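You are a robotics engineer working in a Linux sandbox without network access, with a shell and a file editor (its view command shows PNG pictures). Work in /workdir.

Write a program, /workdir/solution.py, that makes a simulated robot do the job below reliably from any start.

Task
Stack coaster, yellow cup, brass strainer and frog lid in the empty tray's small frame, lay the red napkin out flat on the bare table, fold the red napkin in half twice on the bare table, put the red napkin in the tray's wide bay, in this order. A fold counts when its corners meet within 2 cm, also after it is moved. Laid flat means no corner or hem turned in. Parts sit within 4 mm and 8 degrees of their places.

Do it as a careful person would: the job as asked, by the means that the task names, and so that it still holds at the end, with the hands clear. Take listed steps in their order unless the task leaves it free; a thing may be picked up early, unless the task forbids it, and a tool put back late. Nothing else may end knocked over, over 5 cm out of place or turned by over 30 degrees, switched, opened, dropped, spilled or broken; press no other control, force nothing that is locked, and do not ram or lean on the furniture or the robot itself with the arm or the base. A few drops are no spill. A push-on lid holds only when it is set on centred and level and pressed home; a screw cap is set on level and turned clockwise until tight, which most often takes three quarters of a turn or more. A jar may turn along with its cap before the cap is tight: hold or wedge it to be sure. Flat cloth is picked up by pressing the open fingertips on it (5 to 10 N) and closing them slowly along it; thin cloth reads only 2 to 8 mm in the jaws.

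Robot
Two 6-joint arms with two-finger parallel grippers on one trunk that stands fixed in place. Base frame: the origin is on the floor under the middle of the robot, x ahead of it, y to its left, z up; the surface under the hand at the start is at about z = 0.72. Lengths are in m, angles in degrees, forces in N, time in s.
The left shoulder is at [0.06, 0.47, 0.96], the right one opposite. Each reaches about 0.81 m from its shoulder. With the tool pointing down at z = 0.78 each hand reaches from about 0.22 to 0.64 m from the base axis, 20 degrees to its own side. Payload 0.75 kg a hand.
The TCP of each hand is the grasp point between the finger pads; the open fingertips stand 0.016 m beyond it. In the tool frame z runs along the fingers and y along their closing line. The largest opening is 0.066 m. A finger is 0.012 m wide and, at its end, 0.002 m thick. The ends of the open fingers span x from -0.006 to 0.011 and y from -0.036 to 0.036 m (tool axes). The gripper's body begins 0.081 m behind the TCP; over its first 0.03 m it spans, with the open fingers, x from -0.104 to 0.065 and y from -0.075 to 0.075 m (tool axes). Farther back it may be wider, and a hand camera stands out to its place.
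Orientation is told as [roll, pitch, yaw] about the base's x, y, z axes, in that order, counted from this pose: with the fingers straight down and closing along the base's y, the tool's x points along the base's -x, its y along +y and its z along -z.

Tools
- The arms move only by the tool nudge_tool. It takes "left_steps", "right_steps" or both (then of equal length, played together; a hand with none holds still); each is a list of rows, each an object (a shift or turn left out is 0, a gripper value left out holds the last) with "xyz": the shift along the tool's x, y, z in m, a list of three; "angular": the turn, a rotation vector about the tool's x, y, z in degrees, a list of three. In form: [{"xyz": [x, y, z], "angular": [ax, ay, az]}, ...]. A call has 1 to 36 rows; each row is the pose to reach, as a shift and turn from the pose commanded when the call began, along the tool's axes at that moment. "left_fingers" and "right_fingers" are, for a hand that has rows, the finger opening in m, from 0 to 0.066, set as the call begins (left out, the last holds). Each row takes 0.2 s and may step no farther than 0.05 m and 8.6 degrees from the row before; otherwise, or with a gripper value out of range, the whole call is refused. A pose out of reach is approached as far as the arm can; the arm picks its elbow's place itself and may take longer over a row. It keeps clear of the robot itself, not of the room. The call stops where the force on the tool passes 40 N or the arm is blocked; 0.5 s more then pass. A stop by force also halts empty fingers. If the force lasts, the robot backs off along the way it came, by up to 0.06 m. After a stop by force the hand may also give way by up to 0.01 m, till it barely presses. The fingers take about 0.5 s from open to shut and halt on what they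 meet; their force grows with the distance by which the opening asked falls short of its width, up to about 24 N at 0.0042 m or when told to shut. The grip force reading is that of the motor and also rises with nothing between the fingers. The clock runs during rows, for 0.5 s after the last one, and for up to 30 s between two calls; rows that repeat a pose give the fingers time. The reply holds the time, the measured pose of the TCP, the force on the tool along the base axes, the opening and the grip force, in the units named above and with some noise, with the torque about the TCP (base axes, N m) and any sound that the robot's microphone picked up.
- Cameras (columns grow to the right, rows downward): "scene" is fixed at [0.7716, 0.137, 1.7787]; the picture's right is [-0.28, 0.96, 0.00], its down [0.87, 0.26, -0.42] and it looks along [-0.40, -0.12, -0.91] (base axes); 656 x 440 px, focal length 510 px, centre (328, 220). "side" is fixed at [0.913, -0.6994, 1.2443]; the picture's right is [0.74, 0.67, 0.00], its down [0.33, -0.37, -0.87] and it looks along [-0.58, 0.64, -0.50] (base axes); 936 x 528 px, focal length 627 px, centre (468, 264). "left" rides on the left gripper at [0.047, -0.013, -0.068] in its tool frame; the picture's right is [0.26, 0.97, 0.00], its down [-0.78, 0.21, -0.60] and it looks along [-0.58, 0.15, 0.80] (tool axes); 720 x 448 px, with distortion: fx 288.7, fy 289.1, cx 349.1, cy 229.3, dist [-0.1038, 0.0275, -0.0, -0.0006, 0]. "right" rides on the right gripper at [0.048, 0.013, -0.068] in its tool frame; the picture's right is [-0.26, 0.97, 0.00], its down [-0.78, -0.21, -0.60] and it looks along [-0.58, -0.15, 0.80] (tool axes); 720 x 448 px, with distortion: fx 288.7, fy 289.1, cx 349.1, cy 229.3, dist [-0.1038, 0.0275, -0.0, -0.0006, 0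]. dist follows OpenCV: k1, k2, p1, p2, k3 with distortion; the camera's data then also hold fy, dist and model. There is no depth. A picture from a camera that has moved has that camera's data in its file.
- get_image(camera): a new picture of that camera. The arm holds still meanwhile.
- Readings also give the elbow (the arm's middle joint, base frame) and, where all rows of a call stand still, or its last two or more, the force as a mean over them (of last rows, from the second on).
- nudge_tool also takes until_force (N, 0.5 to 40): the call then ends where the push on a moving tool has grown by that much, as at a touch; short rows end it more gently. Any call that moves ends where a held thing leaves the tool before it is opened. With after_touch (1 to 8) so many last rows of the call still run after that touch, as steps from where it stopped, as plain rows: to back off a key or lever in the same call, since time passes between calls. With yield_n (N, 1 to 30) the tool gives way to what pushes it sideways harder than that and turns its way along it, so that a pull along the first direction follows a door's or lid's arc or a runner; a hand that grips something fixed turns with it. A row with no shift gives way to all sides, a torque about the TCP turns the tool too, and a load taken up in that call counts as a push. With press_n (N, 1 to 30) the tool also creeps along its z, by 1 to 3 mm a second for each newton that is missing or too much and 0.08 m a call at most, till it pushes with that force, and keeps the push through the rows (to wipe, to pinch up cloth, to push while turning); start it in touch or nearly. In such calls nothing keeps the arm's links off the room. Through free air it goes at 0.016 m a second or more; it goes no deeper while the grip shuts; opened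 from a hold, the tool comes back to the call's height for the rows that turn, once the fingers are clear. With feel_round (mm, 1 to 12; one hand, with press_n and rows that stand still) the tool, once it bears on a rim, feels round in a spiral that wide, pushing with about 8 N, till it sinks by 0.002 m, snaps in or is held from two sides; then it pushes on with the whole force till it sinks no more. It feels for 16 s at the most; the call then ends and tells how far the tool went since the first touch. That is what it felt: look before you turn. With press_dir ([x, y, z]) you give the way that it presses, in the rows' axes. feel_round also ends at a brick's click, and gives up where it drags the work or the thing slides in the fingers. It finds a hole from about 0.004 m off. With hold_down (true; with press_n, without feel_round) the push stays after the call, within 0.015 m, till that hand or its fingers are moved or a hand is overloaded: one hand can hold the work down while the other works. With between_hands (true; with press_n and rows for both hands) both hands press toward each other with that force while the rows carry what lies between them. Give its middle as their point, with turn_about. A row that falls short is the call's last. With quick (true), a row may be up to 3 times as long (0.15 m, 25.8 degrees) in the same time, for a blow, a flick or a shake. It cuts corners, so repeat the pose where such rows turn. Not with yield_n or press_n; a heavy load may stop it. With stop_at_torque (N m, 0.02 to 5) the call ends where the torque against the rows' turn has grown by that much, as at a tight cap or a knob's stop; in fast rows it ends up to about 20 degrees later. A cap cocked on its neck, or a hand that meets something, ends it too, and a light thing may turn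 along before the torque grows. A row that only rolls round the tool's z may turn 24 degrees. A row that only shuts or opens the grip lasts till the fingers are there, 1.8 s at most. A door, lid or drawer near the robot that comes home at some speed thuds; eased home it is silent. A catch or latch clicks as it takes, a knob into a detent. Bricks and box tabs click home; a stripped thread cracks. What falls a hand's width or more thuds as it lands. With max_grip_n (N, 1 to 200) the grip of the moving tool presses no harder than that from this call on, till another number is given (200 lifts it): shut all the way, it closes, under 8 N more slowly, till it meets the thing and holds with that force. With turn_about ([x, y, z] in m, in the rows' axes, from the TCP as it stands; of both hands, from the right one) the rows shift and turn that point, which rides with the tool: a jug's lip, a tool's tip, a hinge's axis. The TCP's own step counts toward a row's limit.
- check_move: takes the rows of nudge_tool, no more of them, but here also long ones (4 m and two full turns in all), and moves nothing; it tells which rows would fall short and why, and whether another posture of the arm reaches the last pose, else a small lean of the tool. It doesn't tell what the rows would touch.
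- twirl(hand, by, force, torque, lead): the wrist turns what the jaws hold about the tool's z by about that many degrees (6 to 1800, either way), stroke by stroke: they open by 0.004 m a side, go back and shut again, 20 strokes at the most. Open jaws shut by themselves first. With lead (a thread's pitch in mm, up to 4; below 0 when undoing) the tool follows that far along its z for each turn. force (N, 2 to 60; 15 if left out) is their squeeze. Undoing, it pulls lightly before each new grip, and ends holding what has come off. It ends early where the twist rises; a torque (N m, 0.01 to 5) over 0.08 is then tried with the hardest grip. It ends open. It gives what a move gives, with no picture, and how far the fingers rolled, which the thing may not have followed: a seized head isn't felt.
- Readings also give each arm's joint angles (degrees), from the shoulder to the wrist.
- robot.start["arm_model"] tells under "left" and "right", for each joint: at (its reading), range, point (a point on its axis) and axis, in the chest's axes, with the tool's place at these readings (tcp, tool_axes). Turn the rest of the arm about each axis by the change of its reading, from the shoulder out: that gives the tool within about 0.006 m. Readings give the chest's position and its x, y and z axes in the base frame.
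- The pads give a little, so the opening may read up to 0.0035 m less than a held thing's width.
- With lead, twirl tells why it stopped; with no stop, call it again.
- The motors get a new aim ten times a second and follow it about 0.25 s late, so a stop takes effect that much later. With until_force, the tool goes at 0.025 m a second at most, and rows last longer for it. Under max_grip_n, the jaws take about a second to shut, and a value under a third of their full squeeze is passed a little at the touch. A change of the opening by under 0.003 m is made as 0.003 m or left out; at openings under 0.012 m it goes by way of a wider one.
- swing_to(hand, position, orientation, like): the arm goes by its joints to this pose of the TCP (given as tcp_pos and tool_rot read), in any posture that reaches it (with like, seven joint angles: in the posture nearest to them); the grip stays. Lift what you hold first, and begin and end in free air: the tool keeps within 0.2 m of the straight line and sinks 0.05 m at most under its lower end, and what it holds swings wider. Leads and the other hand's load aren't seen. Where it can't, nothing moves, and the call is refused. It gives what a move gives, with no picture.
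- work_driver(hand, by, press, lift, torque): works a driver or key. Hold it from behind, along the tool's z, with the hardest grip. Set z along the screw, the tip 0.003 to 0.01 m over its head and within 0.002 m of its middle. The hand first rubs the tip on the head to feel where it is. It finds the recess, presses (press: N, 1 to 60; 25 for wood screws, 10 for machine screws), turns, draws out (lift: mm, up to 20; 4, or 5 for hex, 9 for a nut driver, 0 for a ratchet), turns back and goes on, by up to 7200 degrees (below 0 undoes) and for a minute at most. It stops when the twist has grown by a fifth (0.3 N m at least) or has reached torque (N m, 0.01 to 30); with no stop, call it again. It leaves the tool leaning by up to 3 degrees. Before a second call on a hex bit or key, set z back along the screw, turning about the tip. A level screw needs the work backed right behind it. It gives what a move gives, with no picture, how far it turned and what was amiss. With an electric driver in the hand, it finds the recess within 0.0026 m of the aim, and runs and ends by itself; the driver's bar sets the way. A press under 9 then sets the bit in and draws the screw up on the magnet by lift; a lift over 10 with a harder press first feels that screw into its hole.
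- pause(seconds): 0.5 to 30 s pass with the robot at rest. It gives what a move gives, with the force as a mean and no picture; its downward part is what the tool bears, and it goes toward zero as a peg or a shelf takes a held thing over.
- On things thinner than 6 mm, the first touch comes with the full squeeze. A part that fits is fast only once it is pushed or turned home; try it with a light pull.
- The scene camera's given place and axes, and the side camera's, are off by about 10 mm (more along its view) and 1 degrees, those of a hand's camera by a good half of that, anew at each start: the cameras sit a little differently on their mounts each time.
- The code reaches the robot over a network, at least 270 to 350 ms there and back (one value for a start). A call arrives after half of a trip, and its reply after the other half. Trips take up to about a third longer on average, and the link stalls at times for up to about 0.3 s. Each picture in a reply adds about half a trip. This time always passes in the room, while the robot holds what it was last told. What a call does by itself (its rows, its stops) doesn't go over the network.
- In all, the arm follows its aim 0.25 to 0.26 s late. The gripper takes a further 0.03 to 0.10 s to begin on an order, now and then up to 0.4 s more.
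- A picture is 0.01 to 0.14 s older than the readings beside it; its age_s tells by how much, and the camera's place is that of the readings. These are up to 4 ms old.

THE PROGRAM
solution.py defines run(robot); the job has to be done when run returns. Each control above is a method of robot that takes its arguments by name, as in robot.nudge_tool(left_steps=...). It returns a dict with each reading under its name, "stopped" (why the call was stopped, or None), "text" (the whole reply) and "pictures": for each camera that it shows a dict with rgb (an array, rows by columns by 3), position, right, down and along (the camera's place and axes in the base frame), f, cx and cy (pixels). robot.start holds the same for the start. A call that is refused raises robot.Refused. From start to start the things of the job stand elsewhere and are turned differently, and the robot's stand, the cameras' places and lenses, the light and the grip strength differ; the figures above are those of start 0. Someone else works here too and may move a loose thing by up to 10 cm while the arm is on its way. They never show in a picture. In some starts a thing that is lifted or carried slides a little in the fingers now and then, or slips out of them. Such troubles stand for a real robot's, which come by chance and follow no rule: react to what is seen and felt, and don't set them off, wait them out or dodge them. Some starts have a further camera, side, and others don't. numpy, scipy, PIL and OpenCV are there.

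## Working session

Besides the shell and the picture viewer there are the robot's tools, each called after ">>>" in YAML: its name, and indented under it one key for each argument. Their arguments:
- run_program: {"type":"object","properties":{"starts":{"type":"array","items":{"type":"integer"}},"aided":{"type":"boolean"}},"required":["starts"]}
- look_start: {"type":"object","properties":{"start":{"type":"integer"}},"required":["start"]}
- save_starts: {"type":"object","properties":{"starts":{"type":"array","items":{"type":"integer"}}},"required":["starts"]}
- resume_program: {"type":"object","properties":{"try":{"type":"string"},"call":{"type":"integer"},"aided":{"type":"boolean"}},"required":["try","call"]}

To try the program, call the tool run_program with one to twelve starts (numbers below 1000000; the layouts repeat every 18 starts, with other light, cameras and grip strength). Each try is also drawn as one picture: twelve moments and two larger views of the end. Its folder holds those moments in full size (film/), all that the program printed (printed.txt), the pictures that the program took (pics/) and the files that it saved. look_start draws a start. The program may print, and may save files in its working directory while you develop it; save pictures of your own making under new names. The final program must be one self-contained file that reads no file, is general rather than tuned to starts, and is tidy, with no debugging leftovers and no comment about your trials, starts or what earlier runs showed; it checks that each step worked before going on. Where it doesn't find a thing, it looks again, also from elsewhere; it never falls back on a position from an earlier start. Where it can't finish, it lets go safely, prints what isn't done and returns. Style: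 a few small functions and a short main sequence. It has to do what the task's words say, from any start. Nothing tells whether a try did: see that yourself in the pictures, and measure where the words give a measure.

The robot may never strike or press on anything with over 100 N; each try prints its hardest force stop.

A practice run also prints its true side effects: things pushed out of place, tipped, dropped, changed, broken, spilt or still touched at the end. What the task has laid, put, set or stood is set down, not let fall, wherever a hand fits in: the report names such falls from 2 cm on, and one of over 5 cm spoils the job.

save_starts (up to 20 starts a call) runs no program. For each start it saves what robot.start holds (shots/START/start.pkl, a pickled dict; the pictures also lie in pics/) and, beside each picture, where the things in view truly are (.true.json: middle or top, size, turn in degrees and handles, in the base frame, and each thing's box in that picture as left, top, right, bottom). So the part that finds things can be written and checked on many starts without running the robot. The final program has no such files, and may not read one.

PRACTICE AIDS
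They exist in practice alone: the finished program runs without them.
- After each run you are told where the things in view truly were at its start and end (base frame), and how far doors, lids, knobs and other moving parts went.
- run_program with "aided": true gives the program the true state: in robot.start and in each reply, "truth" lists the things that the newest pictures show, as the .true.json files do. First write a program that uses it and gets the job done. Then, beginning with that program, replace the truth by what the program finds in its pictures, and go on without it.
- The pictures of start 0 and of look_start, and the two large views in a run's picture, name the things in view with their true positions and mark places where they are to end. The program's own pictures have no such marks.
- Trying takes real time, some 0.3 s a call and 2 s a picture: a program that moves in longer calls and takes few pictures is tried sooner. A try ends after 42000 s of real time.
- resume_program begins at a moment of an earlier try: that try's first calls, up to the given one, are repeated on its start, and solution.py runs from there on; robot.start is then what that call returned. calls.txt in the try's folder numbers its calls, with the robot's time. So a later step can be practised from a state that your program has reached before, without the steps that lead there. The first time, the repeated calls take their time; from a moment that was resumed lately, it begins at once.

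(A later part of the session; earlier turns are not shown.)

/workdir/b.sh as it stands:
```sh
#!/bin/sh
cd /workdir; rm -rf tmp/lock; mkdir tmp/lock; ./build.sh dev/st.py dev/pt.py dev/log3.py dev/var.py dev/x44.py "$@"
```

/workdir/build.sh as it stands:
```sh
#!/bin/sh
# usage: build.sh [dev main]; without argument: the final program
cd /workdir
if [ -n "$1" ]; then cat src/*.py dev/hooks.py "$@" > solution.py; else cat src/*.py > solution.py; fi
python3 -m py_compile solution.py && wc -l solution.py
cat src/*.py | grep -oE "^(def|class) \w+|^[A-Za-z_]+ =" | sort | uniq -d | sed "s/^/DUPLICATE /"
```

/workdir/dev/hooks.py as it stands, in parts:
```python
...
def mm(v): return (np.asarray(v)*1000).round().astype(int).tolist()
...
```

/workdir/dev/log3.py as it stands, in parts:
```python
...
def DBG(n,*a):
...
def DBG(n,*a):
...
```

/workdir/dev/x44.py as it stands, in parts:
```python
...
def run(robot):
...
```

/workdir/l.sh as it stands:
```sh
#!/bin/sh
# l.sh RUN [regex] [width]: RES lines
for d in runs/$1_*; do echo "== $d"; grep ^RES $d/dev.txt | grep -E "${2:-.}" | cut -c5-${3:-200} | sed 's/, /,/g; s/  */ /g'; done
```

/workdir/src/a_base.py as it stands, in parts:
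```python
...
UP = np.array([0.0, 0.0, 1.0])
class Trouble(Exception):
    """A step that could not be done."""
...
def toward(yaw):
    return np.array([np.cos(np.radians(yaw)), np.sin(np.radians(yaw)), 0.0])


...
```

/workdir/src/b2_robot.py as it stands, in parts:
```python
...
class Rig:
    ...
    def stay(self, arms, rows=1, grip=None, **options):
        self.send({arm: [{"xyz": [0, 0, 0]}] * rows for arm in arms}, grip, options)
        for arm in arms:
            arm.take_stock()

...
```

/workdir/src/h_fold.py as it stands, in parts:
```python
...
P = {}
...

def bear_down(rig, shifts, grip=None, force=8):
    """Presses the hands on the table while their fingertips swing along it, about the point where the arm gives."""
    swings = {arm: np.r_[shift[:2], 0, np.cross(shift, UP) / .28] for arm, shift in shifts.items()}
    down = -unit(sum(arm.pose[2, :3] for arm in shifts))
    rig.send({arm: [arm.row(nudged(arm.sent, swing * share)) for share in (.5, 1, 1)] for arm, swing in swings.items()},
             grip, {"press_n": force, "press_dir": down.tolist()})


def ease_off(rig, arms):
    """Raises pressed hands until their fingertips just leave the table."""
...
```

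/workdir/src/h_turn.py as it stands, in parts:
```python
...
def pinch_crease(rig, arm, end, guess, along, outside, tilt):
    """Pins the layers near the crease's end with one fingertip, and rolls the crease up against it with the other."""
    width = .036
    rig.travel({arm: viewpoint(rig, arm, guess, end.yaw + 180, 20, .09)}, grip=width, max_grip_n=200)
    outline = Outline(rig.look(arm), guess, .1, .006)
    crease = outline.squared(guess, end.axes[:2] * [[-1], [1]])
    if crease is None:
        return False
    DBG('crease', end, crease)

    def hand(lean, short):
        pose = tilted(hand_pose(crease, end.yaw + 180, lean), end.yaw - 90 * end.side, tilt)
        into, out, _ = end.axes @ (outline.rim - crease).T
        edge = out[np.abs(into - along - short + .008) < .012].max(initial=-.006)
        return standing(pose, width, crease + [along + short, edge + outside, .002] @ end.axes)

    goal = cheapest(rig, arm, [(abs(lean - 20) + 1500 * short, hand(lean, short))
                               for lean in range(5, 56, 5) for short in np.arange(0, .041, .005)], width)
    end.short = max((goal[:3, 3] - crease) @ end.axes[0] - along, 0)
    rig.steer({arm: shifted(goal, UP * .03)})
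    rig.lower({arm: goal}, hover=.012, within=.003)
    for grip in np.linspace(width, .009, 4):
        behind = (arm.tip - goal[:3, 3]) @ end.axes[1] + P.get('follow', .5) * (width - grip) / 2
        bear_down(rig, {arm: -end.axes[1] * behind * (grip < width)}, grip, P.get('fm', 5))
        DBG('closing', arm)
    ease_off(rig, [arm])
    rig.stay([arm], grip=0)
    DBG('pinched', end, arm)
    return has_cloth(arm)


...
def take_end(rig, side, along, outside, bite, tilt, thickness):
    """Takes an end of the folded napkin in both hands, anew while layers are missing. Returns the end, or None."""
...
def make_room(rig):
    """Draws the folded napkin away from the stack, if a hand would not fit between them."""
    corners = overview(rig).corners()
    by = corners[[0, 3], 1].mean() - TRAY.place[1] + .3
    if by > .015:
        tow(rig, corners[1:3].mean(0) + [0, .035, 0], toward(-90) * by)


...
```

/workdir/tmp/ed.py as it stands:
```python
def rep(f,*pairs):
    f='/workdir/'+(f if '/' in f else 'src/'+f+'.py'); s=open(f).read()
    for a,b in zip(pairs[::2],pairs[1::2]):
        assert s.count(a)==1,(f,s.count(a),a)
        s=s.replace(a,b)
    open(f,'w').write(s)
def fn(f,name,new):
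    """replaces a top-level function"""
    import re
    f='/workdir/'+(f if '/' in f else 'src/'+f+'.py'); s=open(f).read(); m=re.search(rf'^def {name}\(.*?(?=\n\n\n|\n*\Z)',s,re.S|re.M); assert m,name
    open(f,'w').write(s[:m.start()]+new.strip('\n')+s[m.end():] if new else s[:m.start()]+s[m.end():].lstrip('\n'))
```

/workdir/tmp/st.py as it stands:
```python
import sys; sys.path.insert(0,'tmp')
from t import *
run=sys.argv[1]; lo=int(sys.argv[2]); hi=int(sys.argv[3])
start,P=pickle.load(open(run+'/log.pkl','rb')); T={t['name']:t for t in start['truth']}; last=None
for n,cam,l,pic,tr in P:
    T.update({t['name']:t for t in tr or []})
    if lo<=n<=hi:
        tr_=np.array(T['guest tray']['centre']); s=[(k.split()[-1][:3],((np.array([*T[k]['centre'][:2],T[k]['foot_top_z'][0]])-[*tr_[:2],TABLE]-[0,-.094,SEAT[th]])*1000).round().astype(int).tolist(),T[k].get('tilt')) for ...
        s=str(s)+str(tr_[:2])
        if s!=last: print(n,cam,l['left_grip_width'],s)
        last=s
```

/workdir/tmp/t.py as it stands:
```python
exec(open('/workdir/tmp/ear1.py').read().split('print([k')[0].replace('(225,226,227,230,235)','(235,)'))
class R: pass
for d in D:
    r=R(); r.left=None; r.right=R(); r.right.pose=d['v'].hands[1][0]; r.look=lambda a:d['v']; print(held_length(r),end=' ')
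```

```bash
cd /workdir; cat dev/log3.py | sed -n 1,200p | cut -c1-260; cat dev/x44.py
```

```text
def h_draw(r,rig,heap,site): c=tc(); log('RES heap',mm(c-site),tn())
wrapfn('draw_out',h_draw)
def rectof(o):
    (_,wh,a)=cv2.minAreaRect(o.rim[:,:2].astype(np.float32)); c=o.corners(); return mm(sorted(wh)),round(wrap(a,90)),round(o.area/wh[0]/wh[1],2),mm(norm(c-np.roll(c,1,0)))
_lo=look_over
def look_over(rig): HAS['view']=_lo(rig); return HAS['view']
def h_over(r,rig,h=None):
    HAS['ol']=r; log('RES  overview',round(r.area,4),*rectof(r),tn())
wrapfn('overview',h_over)
def h_close(r,rig,a,tip,inward):
    c=tc(False); log('RES  close',a.side[0],r and (nearest(c,r[0]),mm(r[0]-c[nearest(c,r[0])]),round(inward),round(r[1]),round(r[2])))
wrapfn('close_up',h_close)
def h_sweep(r,rig,a,g):
    c=tc(); log('RES  sweep',r,a.side[0],a.width,show(g),mm(a.tip-g[:3,3]),[mm((p-a.tip)@a.pose[:3,:3]) for p in c if norm(p-a.tip)<.05])
wrapfn('sweep',h_sweep)
def h_str(r,rig,k): c=tc(); log('RES  straight',r and (mm(r[0]-k[0])[:2],round(k[1]),round(r[1]),round(r[2])),mm([norm(c[1]-c[2])]),rig.right.width)
wrapfn('straighten',h_str)
def h_spread(r,rig,site,half): c=tc(); log('RES  spread',*sides(c),mm(c[:,2]-TABLE),tn(),half,[a.width for a in rig.arms])
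wrapfn('spread',h_spread)
def sv(t,**X):
    save(HAS['rig'],t,o1=HAS.get('o1'),**X)
    if P.get('stop')==t: raise Trouble('stop')
def h_lay(r,rig):
    r=HAS['ol'].corners(); c=tc(False); o=[nearest(c,p) for p in r]; HAS['o1']=[o[k] for k in (0,3,1,2)]; c=c[o]
    log('RES laid',o,mm(norm(c-np.roll(c,1,0))),mm(norm(c-np.roll(c,2,0))[:2]),mm(c[:,2]-TABLE),tn()); shot()
TOPS=[]
def top(view,mid,h=.003,r=.16):
    x,y=np.meshgrid(np.arange(r,-r,-r/150),np.arange(r,-r,-r/150),indexing='ij'); pts=np.dstack([x+mid[0],y+mid[1],0*x+TABLE+h])
    im=sample(view.rgb,view.project(pts)).copy(); TOPS.append(im); cv2.imwrite(f'top{len(TOPS):02d}.png',im[...,::-1])
def shot(): top(HAS['view'],HAS['ol'].middle)
def mtilt(a): return round(float(np.degrees(np.arcsin(a.pose[2,1]))),1)
def DBG(n,*a):
    rig=HAS['rig']
    if n=='before':
        goals,w=a; ax=unit(list(goals.values())[0][:3,1]*[1,1,0]); HAS['ax']=ax=ax*np.sign(ax[0]+ax[1]); c=HAS['c0']=tc(); L,R_=rig.arms; HAS['tl']={x:[mtilt(x)] for x in rig.arms}
        HAS['own']=own=(L,L,R_,R_); log('RES  before',mm([(c[i]-goals.get(x,x.pose)[:3,3])@ax for i,x in zip(HAS['o1'],own)]))
    if n=='stage':
        for x in rig.arms: HAS['tl'][x].append(mtilt(x))
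        log('RES   st',[mm((x.tip-g[:3,3])@g[:3,:2]) for x,g in a[0].items()])
    if n=='land': log('RES   land',a[0].side[0],mm((a[0].tip-a[1][:3,3])@a[1][:3,:3]),mtilt(a[0]))
    if n=='eased': log('RES  eased',[mm((x.tip-p[:3,3])@level([0,0,0],heading(p[:3,1])-90)[:3,:3]) for x,p in a[0].items()],[x.width for x in a[0]]); pics(rig,*a[0])
    if n=='trial': log('RES  trial',[x.width for x in rig.arms])
    if n=='grips': log('RES  grips',mm(tc(False)[:,2]-TABLE),a[0],mm([a[1],norm(a[2][0]-a[2][1])]))
    if n=='down': HAS['end']=a[0]; c=tc()[HAS['o1']]; log('RES  down',a[0][:2].round(3),mm((c[1::2]-c[::2])[:,:2]),mm([norm(rig.left.tip-rig.right.tip)]),[show(x.pose) for x in rig.arms],[x.width for x in rig.arms])
def h_f1(r,rig):
    c=tc(); o=HAS['o1']; log('RES F1',r,'T-B left',mm(c[o[1]]-c[o[0]]),'right',mm(c[o[3]]-c[o[2]])); shot()
def h_pl(r,rig,goals,*_):
    c=tc(); ax=HAS['ax']; o=HAS['o1']; log('RES  tilts',*HAS['tl'].values())
    log('RES pinch',[round(a.width*1000,1) for a in rig.arms],'hand',mm([(a.tip-g[:3,3])@ax for a,g in goals.items()]),'moved',mm((c-HAS['c0'])[o]@ax),'now',mm([(c[i]-x.tip)@ax for i,x in zip(o,HAS['own'])]))
wrapfn('pinch_line',h_pl)
_DBG=DBG
def EU(end,p): return mm(np.asarray(p)@end.axes.T)
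def O4(c): o=HAS['o1']; return c[[o[0],o[1],o[3],o[2]]]   # bottom to top in the packet
def held_idx(end): return slice(2,4) if end.side>0 else slice(0,4)
def pics(rig,*arms):
    if P.get('pics',1):
        for a in arms: SPY[0].get_image(camera=a.side)
def DBG(n,*a):
    rig=HAS['rig']; _DBG(n,*a)
    if n=='end': end=a[0]; c=HAS['c0']=O4(tc()); log('RES end',end.side,mm(end.corner[:2]),round(end.yaw),EU(end,c-end.corner))
    if n=='stroked': c=tc(); log('RES  stroked',a[0].side,mm(a[0].tip-at_height(a[1],0)),mm(c[nearest(c,a[1])]-at_height(a[1],0)),mm(c[:,2]-TABLE),a[0].width); pics(rig,a[0])
    if n=='pressed': log('RES  pressed',a[0].side[0],mm((a[0].tip-a[1][:3,3])@a[1][:3,:3]),mtilt(a[0]))
    if n=='release': c=tc(); log('RES  release',show(a[0].pose),mm([a[0].tip[2]-TABLE]),inhand(a[0],c[nearest(c,a[0].tip)]),*sides(c))
    if n=='hang':
        c=tc()[HAS['o1']]; h=np.array([rig.left.tip]*2+[rig.right.tip]*2)
        log('RES  hang T-B',mm((c[1::2]-c[::2])[:,:2]),'y',mm((c-h)[:,1]),'x',mm((c-h)[:,0]),'z',mm(c[:,2]-TABLE),mm([norm(h[0]-h[2])]))
    if n=='closing': HAS.setdefault('cl',[]).append((mm(a[0].tip-TRAY.place),mtilt(a[0]))); pics(rig,a[0])
    if n=='pulled': c=tc(False); log('RES  pulled',round(a[1]),a[0] and (nearest(c,a[0][0]),mm(a[0][0]-c[nearest(c,a[0][0])]),round(a[0][1]),round(a[0][2])),mm([norm(c[1]-c[2]),c[1][0]-rig.room.edge]),mm((c-lay_site(rig.room))[:,:2]))
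    if n=='ear': log('RES  ear',mm([a[0]]))
    if n=='crease': log('RES  crease',EU(a[0],a[1]-a[0].corner)[:2])
    if n=='pinched': end,A=a; c=O4(tc()); log('RES  pinched',A.width,show(A.pose),EU(end,A.tip-end.corner),'moved',EU(end,(c-HAS['c0'])[held_idx(end)]),[(EU(end,np.array(t)/1000+TRAY.place-end.corner)[1],m) for t,m in HAS.pop('cl')])
    if n=='sight': end,s=a; c=O4(tc(False)); log('RES  sight',s is not None and (EU(end,s-end.corner)[:2],[EU(end,p-s) for p in c if norm(p-s)<.05]))
    if n=='slide': end,B=a; c=O4(tc()); log('RES  slide',show(B.pose),jj(B),EU(end,lowtip(B)-end.corner),EU(end,c[held_idx(end)]-end.corner)); pics(rig,B)
    if n=='far':
        far=a[0]; c=O4(tc()); o=far.corner; log('RES  far',mm(o[:2]),'c',EU(far,c-o),'tips',[EU(far,x.tip-o) for x in rig.arms],[show(x.pose) for x in rig.arms],[x.width for x in rig.arms])
    if n=='off': c=O4(tc()); o=at_height(c[:2].mean(0),0); log('RES  off',mm(o[:2]),mm(c-o),'tip',mm(a[0].tip-o))
    if n=='carry':
        c=O4(tc()); L=rig.left; log('RES  carry',a[0],L.width,show(L.pose),mm(L.tip-TRAY.place),[inhand(L,p) for p in c])
        if P.get('pics',1): SPY[0].get_image(camera='scene')
    if n=='taken':
        end,r=a; B=rig.arms[::end.side][1]; c=O4(tc()); SPY[0].get_image(camera=rig.arms[::end.side][0].side); log('RES  taken',r,[x.width for x in rig.arms],[inhand(B,p) for p in c[2 if end.side>0 else 0:]],r and mm([*end.bite[:2],end.span]))
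    if n=='hem': c=tc(False); log('RES  hem',a[0] and [(nearest(c,t[0]),int(1000*norm(t[0]-c[nearest(c,t[0])]))) for t in a[0].values()],mm((c-lay_site(rig.room))[:,:2]))
def h_room(r,rig): log('RES room',fin(tc()),mm(tc(False).mean(0)-TRAY.place))
wrapfn('make_room',h_room)
def h_drag(r,rig,p,by): log('RES  tow',mm(p[:2]),mm(by[:2]),mm(tc()[:,:2]))
wrapfn('tow',h_drag)
def fin(c): c=O4(c); return f"3D {wide(c)} xy {wide(c*[1,1,0])} {mm(c-at_height(c.mean(0),0))}"
def h_f2(r,rig): log('RES F2',r,fin(tc())); shot()
def h_stow(r,rig):
    top(HAS['view'],apply(TRAY.pose,[0,.02,0]),.01); c=tc(); t=SPY[0].T['red napkin']; g=(TRAY.place-tfoot(TRAY))*[1,1,0]; bay=apply(TRAY.pose,[0,.044,0])
    b=(np.array(t['corners'])+g-bay)[:,:2]; log('RES STOW',fin(c),'box',mm(b.min(0)),mm(b.max(0)),tn())
def staged(name,hook,tag):
    wrapfn(name,hook); f=globals()[name]
    def g(rig,*a):
        r=f(rig,*a)
        sv(tag,args=a)
        return r
    globals()[name]=g
staged('lay_out',h_lay,'laid'); staged('fold_once',h_f1,'t1'); staged('fold_again',h_f2,'t2')
def slk(rig):
    goal=now(rig.arms); u=unit(rig.left.tip-rig.right.tip)
    for k in range(20):
        d=norm(rig.left.tip-rig.right.tip)
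        goal[rig.left]=shifted(goal[rig.left],goal[rig.right][:3,3]+u*(d-.005)-goal[rig.left][:3,3])
        rig.move(goal); e=norm(rig.left.tip-rig.right.tip); log('RES slk',round(e*1000,1),round((e-d)*1000,1),mm(rig.right.tip-goal[rig.right][:3,3]))
        if e<d-.003: break
def rel(rig,wl=.026,wr=.012,order='both',way=.083,z=0,speed=.04):
    G=(.002,15,20,15); Y=toward(90)
    if z: rig.steer({rig.right:shifted(rig.right.pose,UP*z)},give=G,speed=.04,free=False)
    for arms in {'both':[rig.arms],'rl':[[rig.right],[rig.left]],'lr':[[rig.left],[rig.right]]}[order]:
        for a in arms[::-1]: rig.stay([a],grip=wl if a is rig.left else wr)
        DBG('off',rig.right); rig.look(rig.right)
        for sh in (.3,.7):
            rig.steer({a:shifted(a.pose,Y*way*sh) for a in arms},give=G,speed=speed); DBG('off',rig.right); rig.look(rig.right)
    rig.steer(lifted(now(rig.arms),.07),give=FREE); DBG('off',rig.right); rig.look(rig.right)
def run(robot):
    P.update(popq() if robot.start['t']>1 else variant(robot)); log('RES P',P)
    R,rig,tag,X=begin(robot,P.get('force')); HAS.update(rig=rig,o1=X.get('o1'))
    try:
        if 'x' in P: eval(P['x']); dump(R); return
        if tag is None:
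            survey(rig)
            for p in PARTS: stack(rig,p)
            park(rig); rig.look(); log('RES final',[trel(p)[:2] for p in PARTS]); sv('stacked'); tag='stacked'
        if tag in('stacked','laid'): lay_out(rig); fold_once(rig); tag='t1'
        if tag=='t1':
            if not overview(rig).fills(.283,.143,.035): raise Trouble('F1')
            fold_again(rig)
            if not overview(rig).fills(.145,.14,.04): raise Trouble('F2')
        try: stow(rig)
        finally: look_over(rig); h_stow(0,rig)
    except Trouble as e: log('RES Trouble',e); tc()
    except Exception: log('RES Error',traceback.format_exc()[-600:])
    dump(R)
```

```bash
cd /workdir; for s in 379 376; do n=$(grep -n 'RES end -1' runs/242_start$s/dev.txt | head -1 | cut -d: -f1); tail -n +$n runs/242_start$s/dev.txt | grep -v -E 'ease|miss' | sed -n 5,19p | cut -c1-230 | sed "s/'press_dir': \[[^]]*\]//"; done
```

```text
#303 t=585.6 rt=883 3 {} r:[0.345, -0.0402, 0.7726][-10.9, -17.7, 103.4] F[0.2, 0.9, 2.3] w0.0356  
#304 t=586.9 rt=884 2 {} r:[0.3471, -0.0424, 0.755][-12.0, -17.9, 103.7] F[0.5, 0.4, 2.9] w0.0356  
#305 t=588.7 rt=886 4 {} r:[0.3495, -0.0395, 0.744][-11.8, -17.8, 103.6] F[-5.4, -6.2, 2.9] w0.0356  
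#306 t=590.1 rt=889 3 {'press_n': 5, , 'right_fingers': 0.036} r:[0.3491, -0.0395, 0.7391][-11.7, -17.8, 103.5] F[-6.4, -7.7, 11.5] w0.0359  ['left_mean for
#307 t=591.6 rt=892 3 {'press_n': 5, , 'right_fingers': 0.026999999999999996} r:[0.3487, -0.039, 0.7384][-11.8, -17.7, 103.7] F[-5.8, -7.5, 8.6] w0.0275  
#308 t=593.1 rt=895 3 {'press_n': 5, , 'right_fingers': 0.018} r:[0.3502, -0.0383, 0.7378][-11.9, -17.9, 103.7] F[-7.3, -10.7, 10.5] w0.0181  
#309 t=594.6 rt=899 3 {'press_n': 5, , 'right_fingers': 0.009} r:[0.3522, -0.0372, 0.7367][-12.6, -17.9, 103.9] F[-5.8, -6.8, 8.7] w0.0086  
#310 t=595.6 rt=901 1 {} r:[0.352, -0.0376, 0.7367][-12.6, -17.8, 104.0] F[4.1, 6.6, -3.9] w0.0084  
#311 t=596.8 rt=904 1 {} r:[0.3518, -0.039, 0.7367][-12.4, -17.5, 103.9] F[4.7, 7.5, -4.3] w0.0084  
#312 t=597.9 rt=906 1 {} r:[0.3537, -0.0379, 0.7382][-12.7, -17.9, 103.8] F[0.1, 1.6, -5.7] w0.0081  
#313 t=599.4 rt=909 1 {'right_fingers': 0.0} r:[0.3549, -0.0381, 0.7391][-12.9, -17.8, 103.6] F[1.9, 1.6, 0.2] w0.0019  ['left_mean force: [-0.99, 0.7, 1.55]', 'right_mean force: [1.4, 1.78, 0.09]']
#314 pic {'camera': 'side'}
RES  pinched 0.0019 hd-264 t24>66 [40, 114, 6] moved [[3, -5, 0], [2, -5, 1], [1, -5, 0], [1, -2, 1]] [(120, -11.2), (120, -11.3), (119, -11.4), (117, -12.1)]
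#315 pic {'camera': 'side'}
#316 pic {'camera': 'right'}
#339 t=628.0 rt=922 4 {} r:[0.3119, -0.0656, 0.7727][-9.0, -10.8, 89.1] F[-2.6, -4.8, 2.3] w0.0359  
#340 t=629.3 rt=923 2 {} r:[0.3125, -0.0685, 0.7552][-9.4, -10.6, 89.4] F[1.1, 1.5, 3.4] w0.0359  
#341 t=631.0 rt=926 4 {} r:[0.3129, -0.0676, 0.7437][-8.9, -10.4, 88.9] F[-3.3, -5.9, 4.8] w0.0359  
#342 t=632.4 rt=929 3 {'press_n': 5, , 'right_fingers': 0.036} r:[0.3135, -0.0673, 0.7405][-9.0, -10.4, 89.1] F[-7.5, -14.8, 17.5] w0.0366  ['left_mean for
#343 t=634.0 rt=933 3 {'press_n': 5, , 'right_fingers': 0.026999999999999996} r:[0.3123, -0.0665, 0.7395][-8.6, -10.7, 88.8] F[-2.7, -3.2, 6.2] w0.027  
#344 t=635.5 rt=937 3 {'press_n': 5, , 'right_fingers': 0.018} r:[0.3159, -0.0661, 0.7388][-9.7, -10.7, 88.9] F[-7.9, -11.9, 14.1] w0.0178  
#345 t=636.9 rt=941 3 {'press_n': 5, , 'right_fingers': 0.009} r:[0.3203, -0.0648, 0.7382][-10.5, -10.9, 89.2] F[-2.1, -3.6, 3.7] w0.0078  
#346 t=638.0 rt=943 1 {} r:[0.3199, -0.0646, 0.7385][-10.3, -10.9, 89.3] F[1.0, 1.1, -6.1] w0.0078  
#347 t=639.2 rt=946 1 {} r:[0.3189, -0.0688, 0.7384][-10.3, -10.4, 89.0] F[1.8, 4.1, -6.2] w0.0078  
#348 t=640.2 rt=949 1 {} r:[0.3207, -0.0616, 0.7432][-10.6, -11.3, 89.3] F[-0.2, -1.0, -4.9] w0.0078  
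#349 t=641.4 rt=952 1 {'right_fingers': 0.0} r:[0.3211, -0.0605, 0.7441][-10.7, -11.5, 89.4] F[2.8, 5.0, -0.1] w0.0026  ['left_mean force: [-0.7, 0.61, 1.85]', 'right_mean force: [2.07, 2.77, 0.07]']
#350 pic {'camera': 'side'}
RES  pinched 0.0026 hd-267 t17>44 [32, 114, 9] moved [[0, -5, 0], [1, -5, 0], [-1, -6, 0], [-3, -2, 1]] [(122, -11.0), (124, -10.6), (120, -11.7), (115, -12.5)]
#351 t=644.2 rt=961 7 {} r:[0.3296, -0.0642, 0.7892][-28.7, -11.4, 92.9] F[0.7, 0.8, -5.8] w0.0022  
#352 pic {'camera': 'left'}
```

```bash
cd /workdir; cat dev/st.py | cut -c1-220; grep -n -E "RES (state|F2|room)" runs/242_start379/dev.txt runs/242_start375/dev.txt runs/241_start367/dev.txt | cut -c1-150; cat dev/q.txt
```

```text
# ---- states and cloth logging
def skey(r): return f"/workdir/states/{r['t']:.1f}_{r['left_joint angles'][0]:.0f}_{r['right_joint angles'][1]:.0f}.pkl"
def save(rig,tag,**extra):
    R=SPY[0]; rig.send({a:[{"xyz":[0,0,0]}] for a in rig.arms},None,{}); M=(*rig.arms,rig.stand)
    pickle.dump(dict(err=[a.error for a in M],poses=[th.pose for th in THINGS],boxes=rig.room.boxes,edge=rig.room.edge,woods=[a.wood for a in M],model=R.start['arm_model'],n=R.n,tag=tag,extra=extra,floor=[a.floor for a i
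    log('RES state',tag,R.n)
def begin(robot,force=None):
    R=Spy(robot); SPY.append(R)
    if R.start['t']<1: return R,Rig(R),None,{}
    import glob
    key=lambda f:np.array([float(x) for x in f.split('/')[-1][:-4].split('_')])
    fs=sorted(glob.glob('/workdir/states/*.pkl'),key=lambda f:np.abs(key(f)-key(skey(R.start))).sum())
    if force: fs=glob.glob(f'/workdir/states/{force}*.pkl')
    log('state file',fs[0],skey(R.start))
    S=pickle.load(open(fs[0],'rb')); R.start=dict(R.start); R.start['arm_model']=S['model']; rig=Rig(R); R.n=S['n']
    for a,e,w in zip((*rig.arms,rig.stand),S['err'],S['woods']): a.error,a.wood=e,w
    for th,p in zip(THINGS,S['poses']): th.put(p)
    for a,p,s in zip(rig.arms,S.get('play',[]),S.get('sent',[])):
        if not force: a.play,a.sent=p,s
    for a,f in zip(rig.arms,S.get('floor',[])): a.floor=f
    rig.room.boxes,rig.room.edge=S['boxes'],S['edge']
    return R,rig,S['tag'],S['extra']
HAS={}
def tc(pic=True):
    """true corners in the model's frame"""
    R=SPY[0]
    if pic:
        if HAS.get('side',True):
            try: R.get_image(camera='side')
            except Exception: HAS['side']=False; R.n-=0
        if not HAS.get('side',True): R.get_image(camera='scene')
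    if 'red napkin' not in R.T: return np.zeros((4,3))
    g=(TRAY.place-tfoot(TRAY))*[1,1,0]
    return np.array(R.T['red napkin']['own_corners'])+np.nan_to_num(g)
def tn(): t=SPY[0].T.get('red napkin',{}); return t.get('lies_open'),t.get('top_z')
def sloc(st,v): v=np.asarray(v); return mm([v@st.along,v@st.across,v[2]])
def nearest(c,p): return int(np.argmin(norm((c-p)[:,:2])))
def wide(c): return int(max(norm(a-b) for a in c for b in c)*1000)
TOPS=[]
def top(view,mid,h=.003,r=.16):
    x,y=np.meshgrid(np.arange(r,-r,-r/150),np.arange(r,-r,-r/150),indexing='ij'); pts=np.dstack([x+mid[0],y+mid[1],0*x+TABLE+h])
    im=sample(view.rgb,view.project(pts)).copy(); TOPS.append(im); cv2.imwrite(f'top{len(TOPS):02d}.png',im[...,::-1])
runs/242_start379/dev.txt:301:RES state stacked 145
runs/242_start379/dev.txt:414:RES state laid 195
runs/242_start379/dev.txt:547:RES state t1 231
runs/242_start379/dev.txt:678:RES F2 True 3D 17 xy 17 [[5, -10, 1], [3, 5, 2], [-8, -2, 2], [1, 6, 2]]
runs/242_start379/dev.txt:680:RES state t2 287
runs/242_start379/dev.txt:700:RES room 3D 15 xy 15 [[4, -9, 1], [2, 6, 2], [-8, -1, 2], [2, 4, 3]] [83, -300, 2]
runs/242_start375/dev.txt:315:RES state stacked 151
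runs/242_start375/dev.txt:450:RES state laid 211
runs/242_start375/dev.txt:586:RES state t1 249
runs/242_start375/dev.txt:719:RES F2 True 3D 32 xy 32 [[1, -3, 1], [0, 2, 7], [-17, 3, 3], [15, -1, 5]]
runs/242_start375/dev.txt:721:RES state t2 305
runs/242_start375/dev.txt:727:RES room 3D 32 xy 32 [[1, -3, 1], [0, 2, 7], [-17, 3, 3], [15, -1, 5]] [35, -319, 4]
runs/241_start367/dev.txt:346:RES state stacked 167
runs/241_start367/dev.txt:478:RES state laid 226
runs/241_start367/dev.txt:641:RES state t1 276
runs/241_start367/dev.txt:776:RES F2 True 3D 24 xy 24 [[-12, -7, 1], [-4, 3, 1], [6, 2, 1], [10, 4, 4]]
runs/241_start367/dev.txt:778:RES state t2 334
runs/241_start367/dev.txt:798:RES room 3D 26 xy 26 [[-12, -9, 1], [-4, 2, 1], [6, 0, 1], [10, 6, 4]] [97, -303, 2]
```

```bash
cd /workdir/tmp; python3 - <<'E'
from ed import *
rep('h_fold','def bear_down(rig, shifts, grip=None, force=8):','def bear_down(rig, shifts, grip=None, force=8, spin=0):',
 'np.cross(shift, UP) / .28]','np.cross(shift, UP) / .28 + spin]')
rep('h_turn','''    for grip in np.linspace(width, .009, 4):
        behind = (arm.tip - goal[:3, 3]) @ end.axes[1] + P.get('follow', .5) * (width - grip) / 2
        bear_down(rig, {arm: -end.axes[1] * behind * (grip < width)}, grip, P.get('fm', 5))
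        DBG('closing', arm)
    ease_off(rig, [arm])
    rig.stay([arm], grip=0)
''','''    for grip, more in P.get('stages', [(.036, 0), (.027, 0), (.018, 0), (.009, 0)]):
        behind = (arm.tip - goal[:3, 3]) @ end.axes[1] + P.get('follow', .5) * (width - grip) / 2
        bear_down(rig, {arm: -end.axes[1] * behind * (grip < width)}, grip, P.get('fm', 5), np.cross(UP, end.axes[1]) * np.radians(more))
        DBG('closing', arm)
    if P.get('ease', 1):
        ease_off(rig, [arm])
    rig.stay([arm], grip=0)
''','abs(lean - 20) + 1500',"abs(lean - P.get('lean', 20)) + 1500",'range(5, 56, 5) for short',"range(min(5, P.get('lean', 5)), 56, 5) for short",
'    width = .036\n',"    width = P.get('stages', [[.036]])[0][0]\n")
s=open('../dev/log3.py').read()
s=s.replace("r and mm([*end.bite[:2],end.span]))\n","r and mm([*end.bite[:2],end.span]))\n        if P.get('once'): raise Trouble('once')\n")
open('../dev/log3.py','w').write(s)
s=open('../dev/x44.py').read()
s=s.replace("def run(robot):","def tk(rig):\n    make_room(rig); take_end(rig,-1,P.get('along3',.05),P.get('outside',.009),.05,P.get('tilt3',11),0)\ndef run(robot):")
open('../dev/x44.py','w').write(s)
E
cd ..; ./b.sh; grep -n "def popq" -A8 dev/*.py | cut -c1-200; python3 -c "
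import numpy as np
# check the sign of the spin: side -1, yaw -90: axes[1]=toward(-180); fingers swing toward heading 0
print(np.cross([0,0,1],[-1,0,0]), -np.array([np.cos(np.pi/2),1,0]).round())"
cat > dev/q.txt <<'E'
dict(x='tk(rig)',once=1,pics=1,tilt3=5,stages=[(.036,0),(.027,1),(.018,3),(.009,7)])
E
```

```text
2318 solution.py
dev/hooks.py:61:def popq():
dev/hooks.py-62-    L=open('/workdir/dev/q.txt').read().strip().split('\n'); open('/workdir/dev/q.txt','w').write('\n'.join(L[1:])+'\n'); log('RES Q',L[0]); return eval(L[0])
dev/hooks.py-63-EDGE=.011; FLOOR={'left':.0005,'right':.005}
dev/hooks.py-64-def cpose(p,yaw,lean):
dev/hooks.py-65-    g=hand_pose(np.zeros(3),yaw,lean); return shifted(g,np.array(p)-apply(g,[EDGE,0,0]))
dev/hooks.py-66-def spose(a,corner,yaw,lean,bite,z=0):
dev/hooks.py-67-    for le in np.arange(lean,61,2.):
dev/hooks.py-68-        inn=min(.017,.003/np.tan(np.radians(max(le,1))))
dev/hooks.py-69-        g=cpose(at_height(np.array([corner[0],corner[1],0])+toward(yaw)*(bite-inn),FLOOR[a.side]+z),yaw,le)
[ 0 -1  0] [-0. -1. -0.]
```

>>> resume_program:
  try: "242_start379"
  call: 287
  aided: true

```text
start 379: the program ran to its end; ended at 623 s after 48 calls; force stops 0; side effects: guest napkin is still touched; picture: runs/243_start379/film.png
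truly, at the start (base frame, m): wooden coaster middle [0.575, 0.3, 0.728], turned -81.0 degrees; yellow guest cup middle [0.564, 0.192, 0.745], turned -87.0 degrees; brass strainer middle [0.48, 0.098, 0.736], turned -136.0 degrees; frog lid middle [0.374, 0.106, 0.737], turned -177.0 degrees; red napkin middle [0.407, -0.265, 0.738], its own corners [[0.317, -0.209, 0.749], [0.343, -0.345, 0.748], [0.499, -0.321, 0.725], [0.462, -0.175, 0.73]], 31% lying open; bare table top [0.493, 0.04, 0.72], turned -90.0 degrees; tray's wide bay top [0.385, 0.364, 0.726], turned -90.0 degrees; bamboo dish middle [0.41, -0.265, 0.731], turned -77.0 degrees; guest tray middle [0.385, 0.32, 0.728], turned -90.0 degrees
truly, at the end (base frame, m): wooden coaster middle [0.386, 0.225, 0.734], turned 88.0 degrees; yellow guest cup middle [0.385, 0.225, 0.765], turned -135.0 degrees; brass strainer middle [0.384, 0.224, 0.784], turned -132.0 degrees; frog lid middle [0.384, 0.224, 0.811], turned -133.0 degrees; red napkin middle [0.409, -0.055, 0.731], its own corners [[0.478, 0.02, 0.724], [0.479, 0.005, 0.721], [0.47, -0.006, 0.769], [0.462, -0.013, 0.763]], 25% lying open; bare table top [0.493, 0.04, 0.72], turned -90.0 degrees; tray's wide bay top [0.385, 0.363, 0.726], turned -90.0 degrees; bamboo dish middle [0.41, -0.265, 0.731], turned -77.0 degrees; moss-glazed tasting cup middle [0.799, -0.031, 0.754], turned 150.0 degrees; guest tray middle [0.385, 0.319, 0.728], turned -90.0 degrees; wooden tea tray middle [0.815, 0.015, 0.73], turned -91.0 degrees; pitted tasting cup middle [0.827, 0.057, 0.756], turned 175.0 degrees; black tasting cup middle [0.824, -0.13, 0.756], turned 125.0 degrees; white-rimmed tasting cup middle [0.795, 0.153, 0.754], turned -160.0 degrees;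 tea serving jug middle [0.813, -0.269, 0.764], turned -130.0 degrees
truly, parts that move: tea scale tare button slides from 0 (shut) to 2 (open) mm: -0 at the start, -0 to -0 on the way, -0 at the end
```

```bash
cd /workdir; ./l.sh 243 'end|crease|pinched|taken|Error' 200; ls runs/243_start379/pics | tr '\n' ' '; cat tmp/mm2.py tmp/crop.py
```

```text
== runs/243_start379
end -1 [469,27] -84 [[13,-1,1],[-2,-1,2],[4,10,2],[-1,0,3]]
 crease [-5,133]
 pinched 0.0024 hd-265 t27>60 [35,116,8] moved [[4,-9,0],[4,-9,1],[2,-8,0],[-2,2,-1]] [(120,-5.4),(116,-6.6),(117,-9.1),(118,-16.3)]
 taken True [0.0019,0.0019] [[-25,42,-11],[-24,48,-25],[-5,0,-24],[-13,-1,-34]] [60,28,100]
331_scene.json 331_scene.png 337_side.json 337_side.png 338_side.json 338_side.png 340_scene.json 340_scene.png 341_side.json 341_side.png 344_right.json 344_right.png 349_right.json 349_right.png 351_right.json 351_right.png 353_right.json 353_right.png 355_right.json 355_right.png 358_right.json 358_right.png 360_side.json 360_side.png 363_left.json 363_left.png 365_side.json 365_side.png 366_left.json 366_left.png 368_side.json 368_side.png 369_left.json 369_left.png 371_side.json 371_side.png 372_left.json 372_left.png 374_side.json 374_side.png 375_left.json 375_left.png 377_side.json 377_side.png 378_right.json 378_right.png 379_side.json 379_side.png import sys,json,glob,re
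from PIL import Image,ImageDraw
import numpy as np
# mm2.py cols 'RUN:call[@x,y,z,r]' ... : pictures by call number of dev.txt
cols=int(sys.argv[1]); T=sys.argv[2:]; w=1500//cols; h=w*448//720; W=Image.new('RGB',(w*cols,h*((len(T)+cols-1)//cols))); at=None
for i,t in enumerate(T):
    n,*a=t.split('@')
    if ':' in n: run,n=n.split(':'); d='runs/'+run.replace('_','_start')
    L=[l.split()[0][1:] for l in open(d+'/dev.txt') if re.match(r'#\d+ pic',l)]; F=sorted([f for f in glob.glob(d+'/pics/*.png') if '/000_' not in f],key=lambda f:int(f.split('/')[-1].split('_')[0]))[-len(L):]
    f=F[L.index(n)]; m=Image.open(f).convert('RGB')
    if a: at=eval(a[0])
    if at and ('side' in f or 'scene' in f):
        c=json.load(open(f[:-4]+'.json')); p=np.array(at[:3])-c['position']; u=c['cx']+c['f']*(p@c['right'])/(p@c['along']); v=c['cy']+c['f']*(p@c['down'])/(p@c['along']); r=(at[3] if len(at)>3 else .17)*c['f']/(p@c['along'])
        m=m.crop((int(u-r),int(v-r*.62),int(u+r),int(v+r*.62)))
    m=Image.fromarray(((np.asarray(m.resize((w,h),Image.LANCZOS))/255.)**.9*255).astype('uint8')); ImageDraw.Draw(m).text((3,3),run+':'+n,fill=(0,255,0)); W.paste(m,(i%cols*w,i//cols*h))
W.save('tmp/v.png')
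import sys,re,glob
from PIL import Image,ImageDraw
import numpy as np
# crop.py 'RUN_START ...' 'event:occ:cam:off ...' cols x0,y0,x1,y1
cols=int(sys.argv[3]); box=eval(sys.argv[4]); w=1500//cols; h=w*(box[3]-box[1])//(box[2]-box[0]); I=[]
for r in sys.argv[1].split():
    d='runs/'+r.replace('_','_start'); L=open(d+'/dev.txt').read().split('\n')
    A=[l.split()[0][1:] for l in L if re.match(r'#\d+ pic',l)]; F=sorted([f for f in glob.glob(d+'/pics/*.png') if '/000_' not in f],key=lambda f:int(f.split('/')[-1].split('_')[0]))[-len(A):]
    for spec in sys.argv[2].split():
        ev,occ,cam,off=spec.split(':'); E=[i for i,l in enumerate(L) if re.match('RES +'+ev+r'\b',l)]; C=[(i,l.split()[0][1:]) for i,l in enumerate(L) if re.match(r'#\d+ pic.*'+cam,l)]
        try: k=sum(i<E[int(occ)] for i,_ in C)-1+int(off); m=Image.open(F[A.index(C[k][1])]).convert('RGB').crop(box).resize((w,h),Image.LANCZOS)
        except IndexError: m=Image.new('RGB',(w,h))
        m=Image.fromarray(((np.asarray(m)/255.)**.75*255).astype('uint8')); ImageDraw.Draw(m).text((3,3),r+' '+spec,fill=(0,255,0)); I.append(m)
W=Image.new('RGB',(w*cols,h*-(-len(I)//cols)))
for i,m in enumerate(I): W.paste(m,(i%cols*w,i//cols*h))
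W.save('tmp/v.png')
```

```bash
cd /workdir; python3 tmp/crop.py '243_379' 'crease:0:right:0 crease:0:right:1 crease:0:right:2 crease:0:right:3 crease:0:right:4 crease:0:right:5 slide:0:left:0 slide:0:left:1 slide:1:left:1' 3 '(160,130,560,400)'
```

```text
(no output)
```

View /workdir/tmp/v.png

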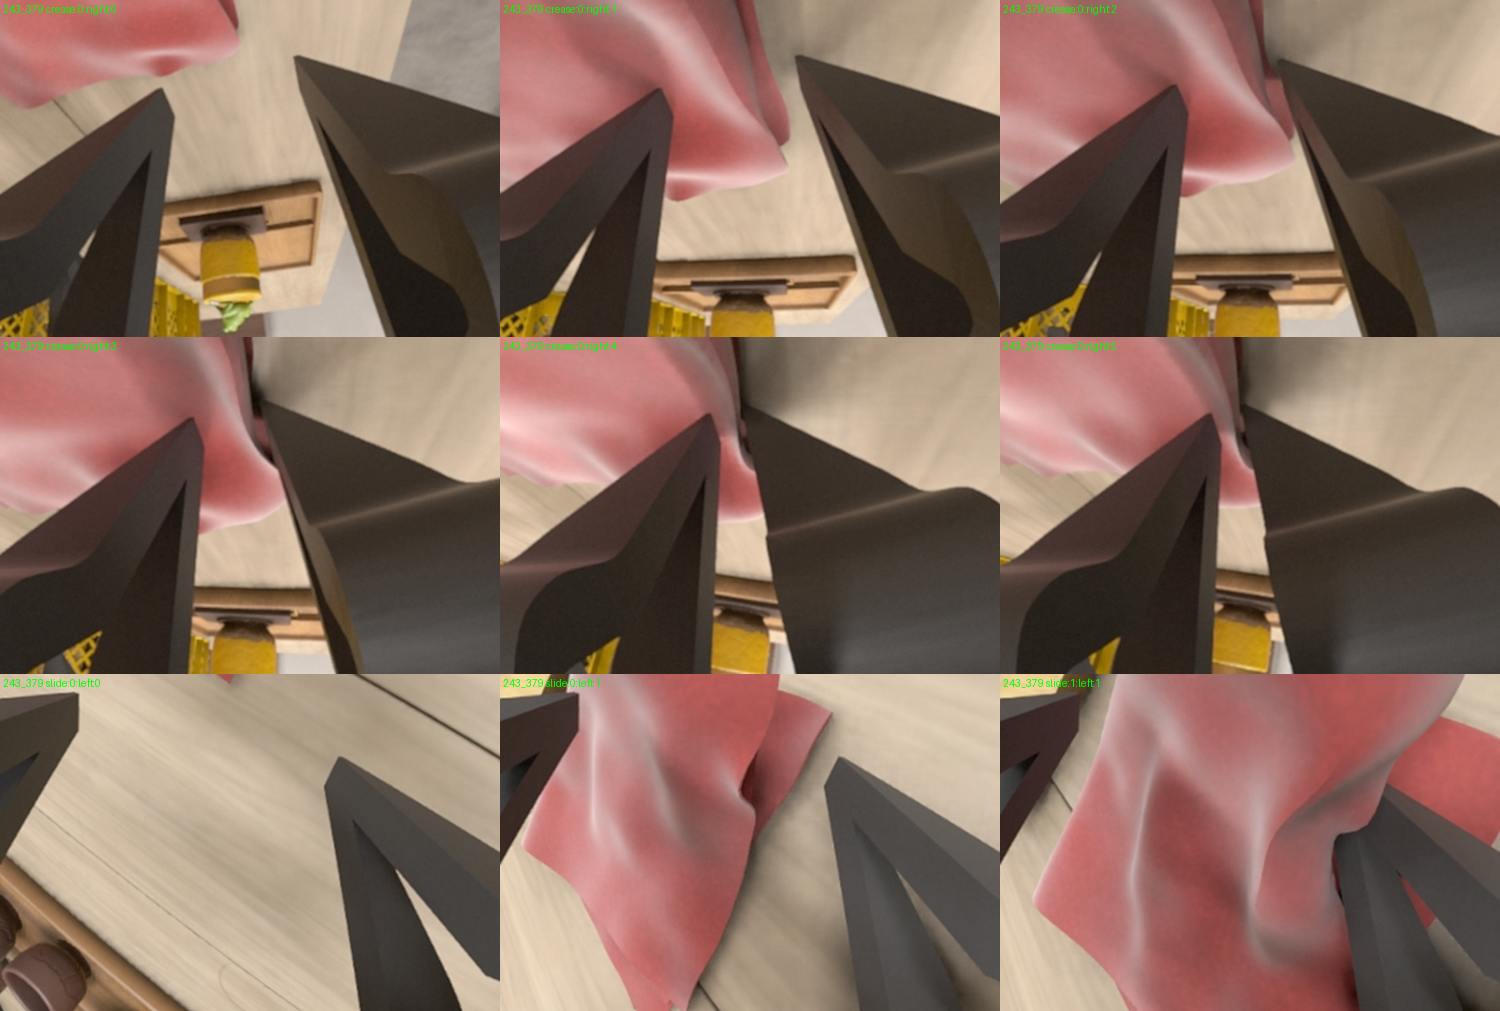

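```bash
cd /workdir; cat > dev/q.txt <<'E'
dict(x='tk(rig)',once=1,pics=0,tilt3=5,fm=12,stages=[(.036,0),(.027,1),(.018,3),(.009,7)])
dict(x='tk(rig)',once=1,pics=0,tilt3=8,ease=0,fm=4,stages=[(.036,0),(.027,2),(.018,6),(.012,8),(.009,8)])
dict(x='tk(rig)',once=1,pics=0,tilt3=6,lean=0,fm=8,ease=0,stages=[(.036,0),(.027,1),(.018,2),(.009,4)])
E
```

```text
(no output)
```

>>> resume_program:
  try: "242_start379"
  call: 287
  aided: true

```text
start 379: the program ran to its end; ended at 624 s after 41 calls; force stops 0; side effects: guest napkin is still touched; picture: runs/244_start379/film.png
truly, at the start (base frame, m): wooden coaster middle [0.575, 0.3, 0.728], turned -81.0 degrees; yellow guest cup middle [0.564, 0.192, 0.745], turned -87.0 degrees; brass strainer middle [0.48, 0.098, 0.736], turned -136.0 degrees; frog lid middle [0.374, 0.106, 0.737], turned -177.0 degrees; red napkin middle [0.407, -0.265, 0.738], its own corners [[0.317, -0.209, 0.749], [0.343, -0.345, 0.748], [0.499, -0.321, 0.725], [0.462, -0.175, 0.73]], 31% lying open; bare table top [0.493, 0.04, 0.72], turned -90.0 degrees; tray's wide bay top [0.385, 0.364, 0.726], turned -90.0 degrees; bamboo dish middle [0.41, -0.265, 0.731], turned -77.0 degrees; guest tray middle [0.385, 0.32, 0.728], turned -90.0 degrees
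truly, at the end (base frame, m): wooden coaster middle [0.386, 0.225, 0.734], turned 88.0 degrees; yellow guest cup middle [0.385, 0.225, 0.765], turned -135.0 degrees; brass strainer middle [0.384, 0.224, 0.784], turned -132.0 degrees; frog lid middle [0.384, 0.224, 0.811], turned -133.0 degrees; red napkin middle [0.418, -0.052, 0.732], its own corners [[0.489, 0.018, 0.726], [0.49, 0.002, 0.721], [0.489, -0.013, 0.766], [0.492, -0.016, 0.76]], 26% lying open; bare table top [0.493, 0.04, 0.72], turned -90.0 degrees; tray's wide bay top [0.385, 0.363, 0.726], turned -90.0 degrees; bamboo dish middle [0.41, -0.265, 0.731], turned -77.0 degrees; moss-glazed tasting cup middle [0.799, -0.031, 0.754], turned 150.0 degrees; guest tray middle [0.385, 0.319, 0.728], turned -90.0 degrees; wooden tea tray middle [0.815, 0.015, 0.73], turned -91.0 degrees; black tasting cup middle [0.824, -0.13, 0.756], turned 125.0 degrees; pitted tasting cup middle [0.827, 0.057, 0.756], turned 175.0 degrees; white-rimmed tasting cup middle [0.795, 0.153, 0.754], turned -160.0 degrees; tea serving jug middle [0.813, -0.269, 0.764], turned -130.0 degrees
```

>>> resume_program:
  try: "242_start379"
  call: 287
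  aided: true

```text
start 379: the program ran to its end; ended at 617 s after 38 calls; force stops 0; side effects: guest napkin is still touched; picture: runs/245_start379/film.png
truly, at the start (base frame, m): wooden coaster middle [0.575, 0.3, 0.728], turned -81.0 degrees; yellow guest cup middle [0.564, 0.192, 0.745], turned -87.0 degrees; brass strainer middle [0.48, 0.098, 0.736], turned -136.0 degrees; frog lid middle [0.374, 0.106, 0.737], turned -177.0 degrees; red napkin middle [0.407, -0.265, 0.738], its own corners [[0.317, -0.209, 0.749], [0.343, -0.345, 0.748], [0.499, -0.321, 0.725], [0.462, -0.175, 0.73]], 31% lying open; bare table top [0.493, 0.04, 0.72], turned -90.0 degrees; tray's wide bay top [0.385, 0.364, 0.726], turned -90.0 degrees; bamboo dish middle [0.41, -0.265, 0.731], turned -77.0 degrees; guest tray middle [0.385, 0.32, 0.728], turned -90.0 degrees
truly, at the end (base frame, m): wooden coaster middle [0.386, 0.225, 0.734], turned 88.0 degrees; yellow guest cup middle [0.385, 0.225, 0.765], turned -135.0 degrees; brass strainer middle [0.384, 0.224, 0.784], turned -132.0 degrees; frog lid middle [0.384, 0.224, 0.811], turned -133.0 degrees; red napkin middle [0.416, -0.055, 0.731], its own corners [[0.477, 0.023, 0.725], [0.48, 0.008, 0.721], [0.482, -0.002, 0.766], [0.484, -0.006, 0.754]], 25% lying open; bare table top [0.493, 0.04, 0.72], turned -90.0 degrees; tray's wide bay top [0.385, 0.363, 0.726], turned -90.0 degrees; bamboo dish middle [0.41, -0.265, 0.731], turned -77.0 degrees; moss-glazed tasting cup middle [0.799, -0.031, 0.754], turned 150.0 degrees; guest tray middle [0.385, 0.319, 0.728], turned -90.0 degrees; wooden tea tray middle [0.815, 0.015, 0.73], turned -91.0 degrees; pitted tasting cup middle [0.827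, 0.057, 0.756], turned 175.0 degrees; black tasting cup middle [0.824, -0.13, 0.756], turned 125.0 degrees; white-rimmed tasting cup middle [0.795, 0.153, 0.754], turned -160.0 degrees; tea serving jug middle [0.813, -0.269, 0.764], turned -130.0 degrees
```

>>> resume_program:
  try: "242_start379"
  call: 287
  aided: true

```text
start 379: the program ran to its end; ended at 620 s after 37 calls; force stops 0; side effects: guest napkin is still touched; picture: runs/246_start379/film.png
truly, at the start (base frame, m): wooden coaster middle [0.575, 0.3, 0.728], turned -81.0 degrees; yellow guest cup middle [0.564, 0.192, 0.745], turned -87.0 degrees; brass strainer middle [0.48, 0.098, 0.736], turned -136.0 degrees; frog lid middle [0.374, 0.106, 0.737], turned -177.0 degrees; red napkin middle [0.407, -0.265, 0.738], its own corners [[0.317, -0.209, 0.749], [0.343, -0.345, 0.748], [0.499, -0.321, 0.725], [0.462, -0.175, 0.73]], 31% lying open; bare table top [0.493, 0.04, 0.72], turned -90.0 degrees; tray's wide bay top [0.385, 0.364, 0.726], turned -90.0 degrees; bamboo dish middle [0.41, -0.265, 0.731], turned -77.0 degrees; guest tray middle [0.385, 0.32, 0.728], turned -90.0 degrees
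truly, at the end (base frame, m): wooden coaster middle [0.386, 0.225, 0.734], turned 88.0 degrees; yellow guest cup middle [0.385, 0.225, 0.765], turned -135.0 degrees; brass strainer middle [0.384, 0.224, 0.784], turned -132.0 degrees; frog lid middle [0.384, 0.224, 0.811], turned -133.0 degrees; red napkin middle [0.412, -0.057, 0.73], its own corners [[0.477, 0.02, 0.725], [0.479, 0.005, 0.721], [0.479, -0.002, 0.76], [0.485, -0.007, 0.751]], 27% lying open; bare table top [0.493, 0.04, 0.72], turned -90.0 degrees; tray's wide bay top [0.385, 0.363, 0.726], turned -90.0 degrees; bamboo dish middle [0.41, -0.265, 0.731], turned -77.0 degrees; guest tray middle [0.385, 0.319, 0.728], turned -90.0 degrees; moss-glazed tasting cup middle [0.799, -0.031, 0.754], turned 150.0 degrees; wooden tea tray middle [0.815, 0.015, 0.73], turned -91.0 degrees; pitted tasting cup middle [0.827, 0.057, 0.756], turned 175.0 degrees; white-rimmed tasting cup middle [0.795, 0.153, 0.754], turned -160.0 degrees; black tasting cup middle [0.824, -0.13, 0.756], turned 125.0 degrees; tea serving jug middle [0.813, -0.269, 0.764], turned -130.0 degrees
```

```bash
cd /workdir; for r in 244 245 246; do ./l.sh $r 'pinched|taken|Error' 200; done
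```

```text
== runs/244_start379
 pinched 0.0019 hd-264 t28>58 [30,108,7] moved [[7,-17,0],[8,-18,1],[6,-17,0],[3,-12,0]] [(119,-5.2),(122,-5.5),(116,-9.7),(108,-17.7)]
 taken True [0.0019,0.0019] [[-23,43,-11],[-23,50,-26],[-22,2,-22],[-19,0,-28]] [60,28,104]
== runs/245_start379
 pinched 0.0016 hd-263 t38>43 [36,117,4] moved [[3,-8,0],[3,-10,1],[2,-7,0],[-1,-2,0]] [(119,-8.7),(120,-10.0),(119,-16.2),(113,-24.7),(116,-31.6)]
 taken True [0.0019,0.0016] [[-27,37,-15],[-26,46,-28],[-28,4,-28],[-25,-1,-40]] [61,30,99]
== runs/246_start379
 pinched 0.0019 hd-264 t13>8 [35,116,0] moved [[3,-7,0],[3,-7,2],[0,-5,0],[-2,0,0]] [(120,-5.9),(121,-6.4),(116,-9.7),(117,-13.1)]
 taken True [0.0019,0.0019] [[-26,35,-20],[-25,40,-35],[-29,4,-26],[-24,-1,-35]] [58,32,97]
```

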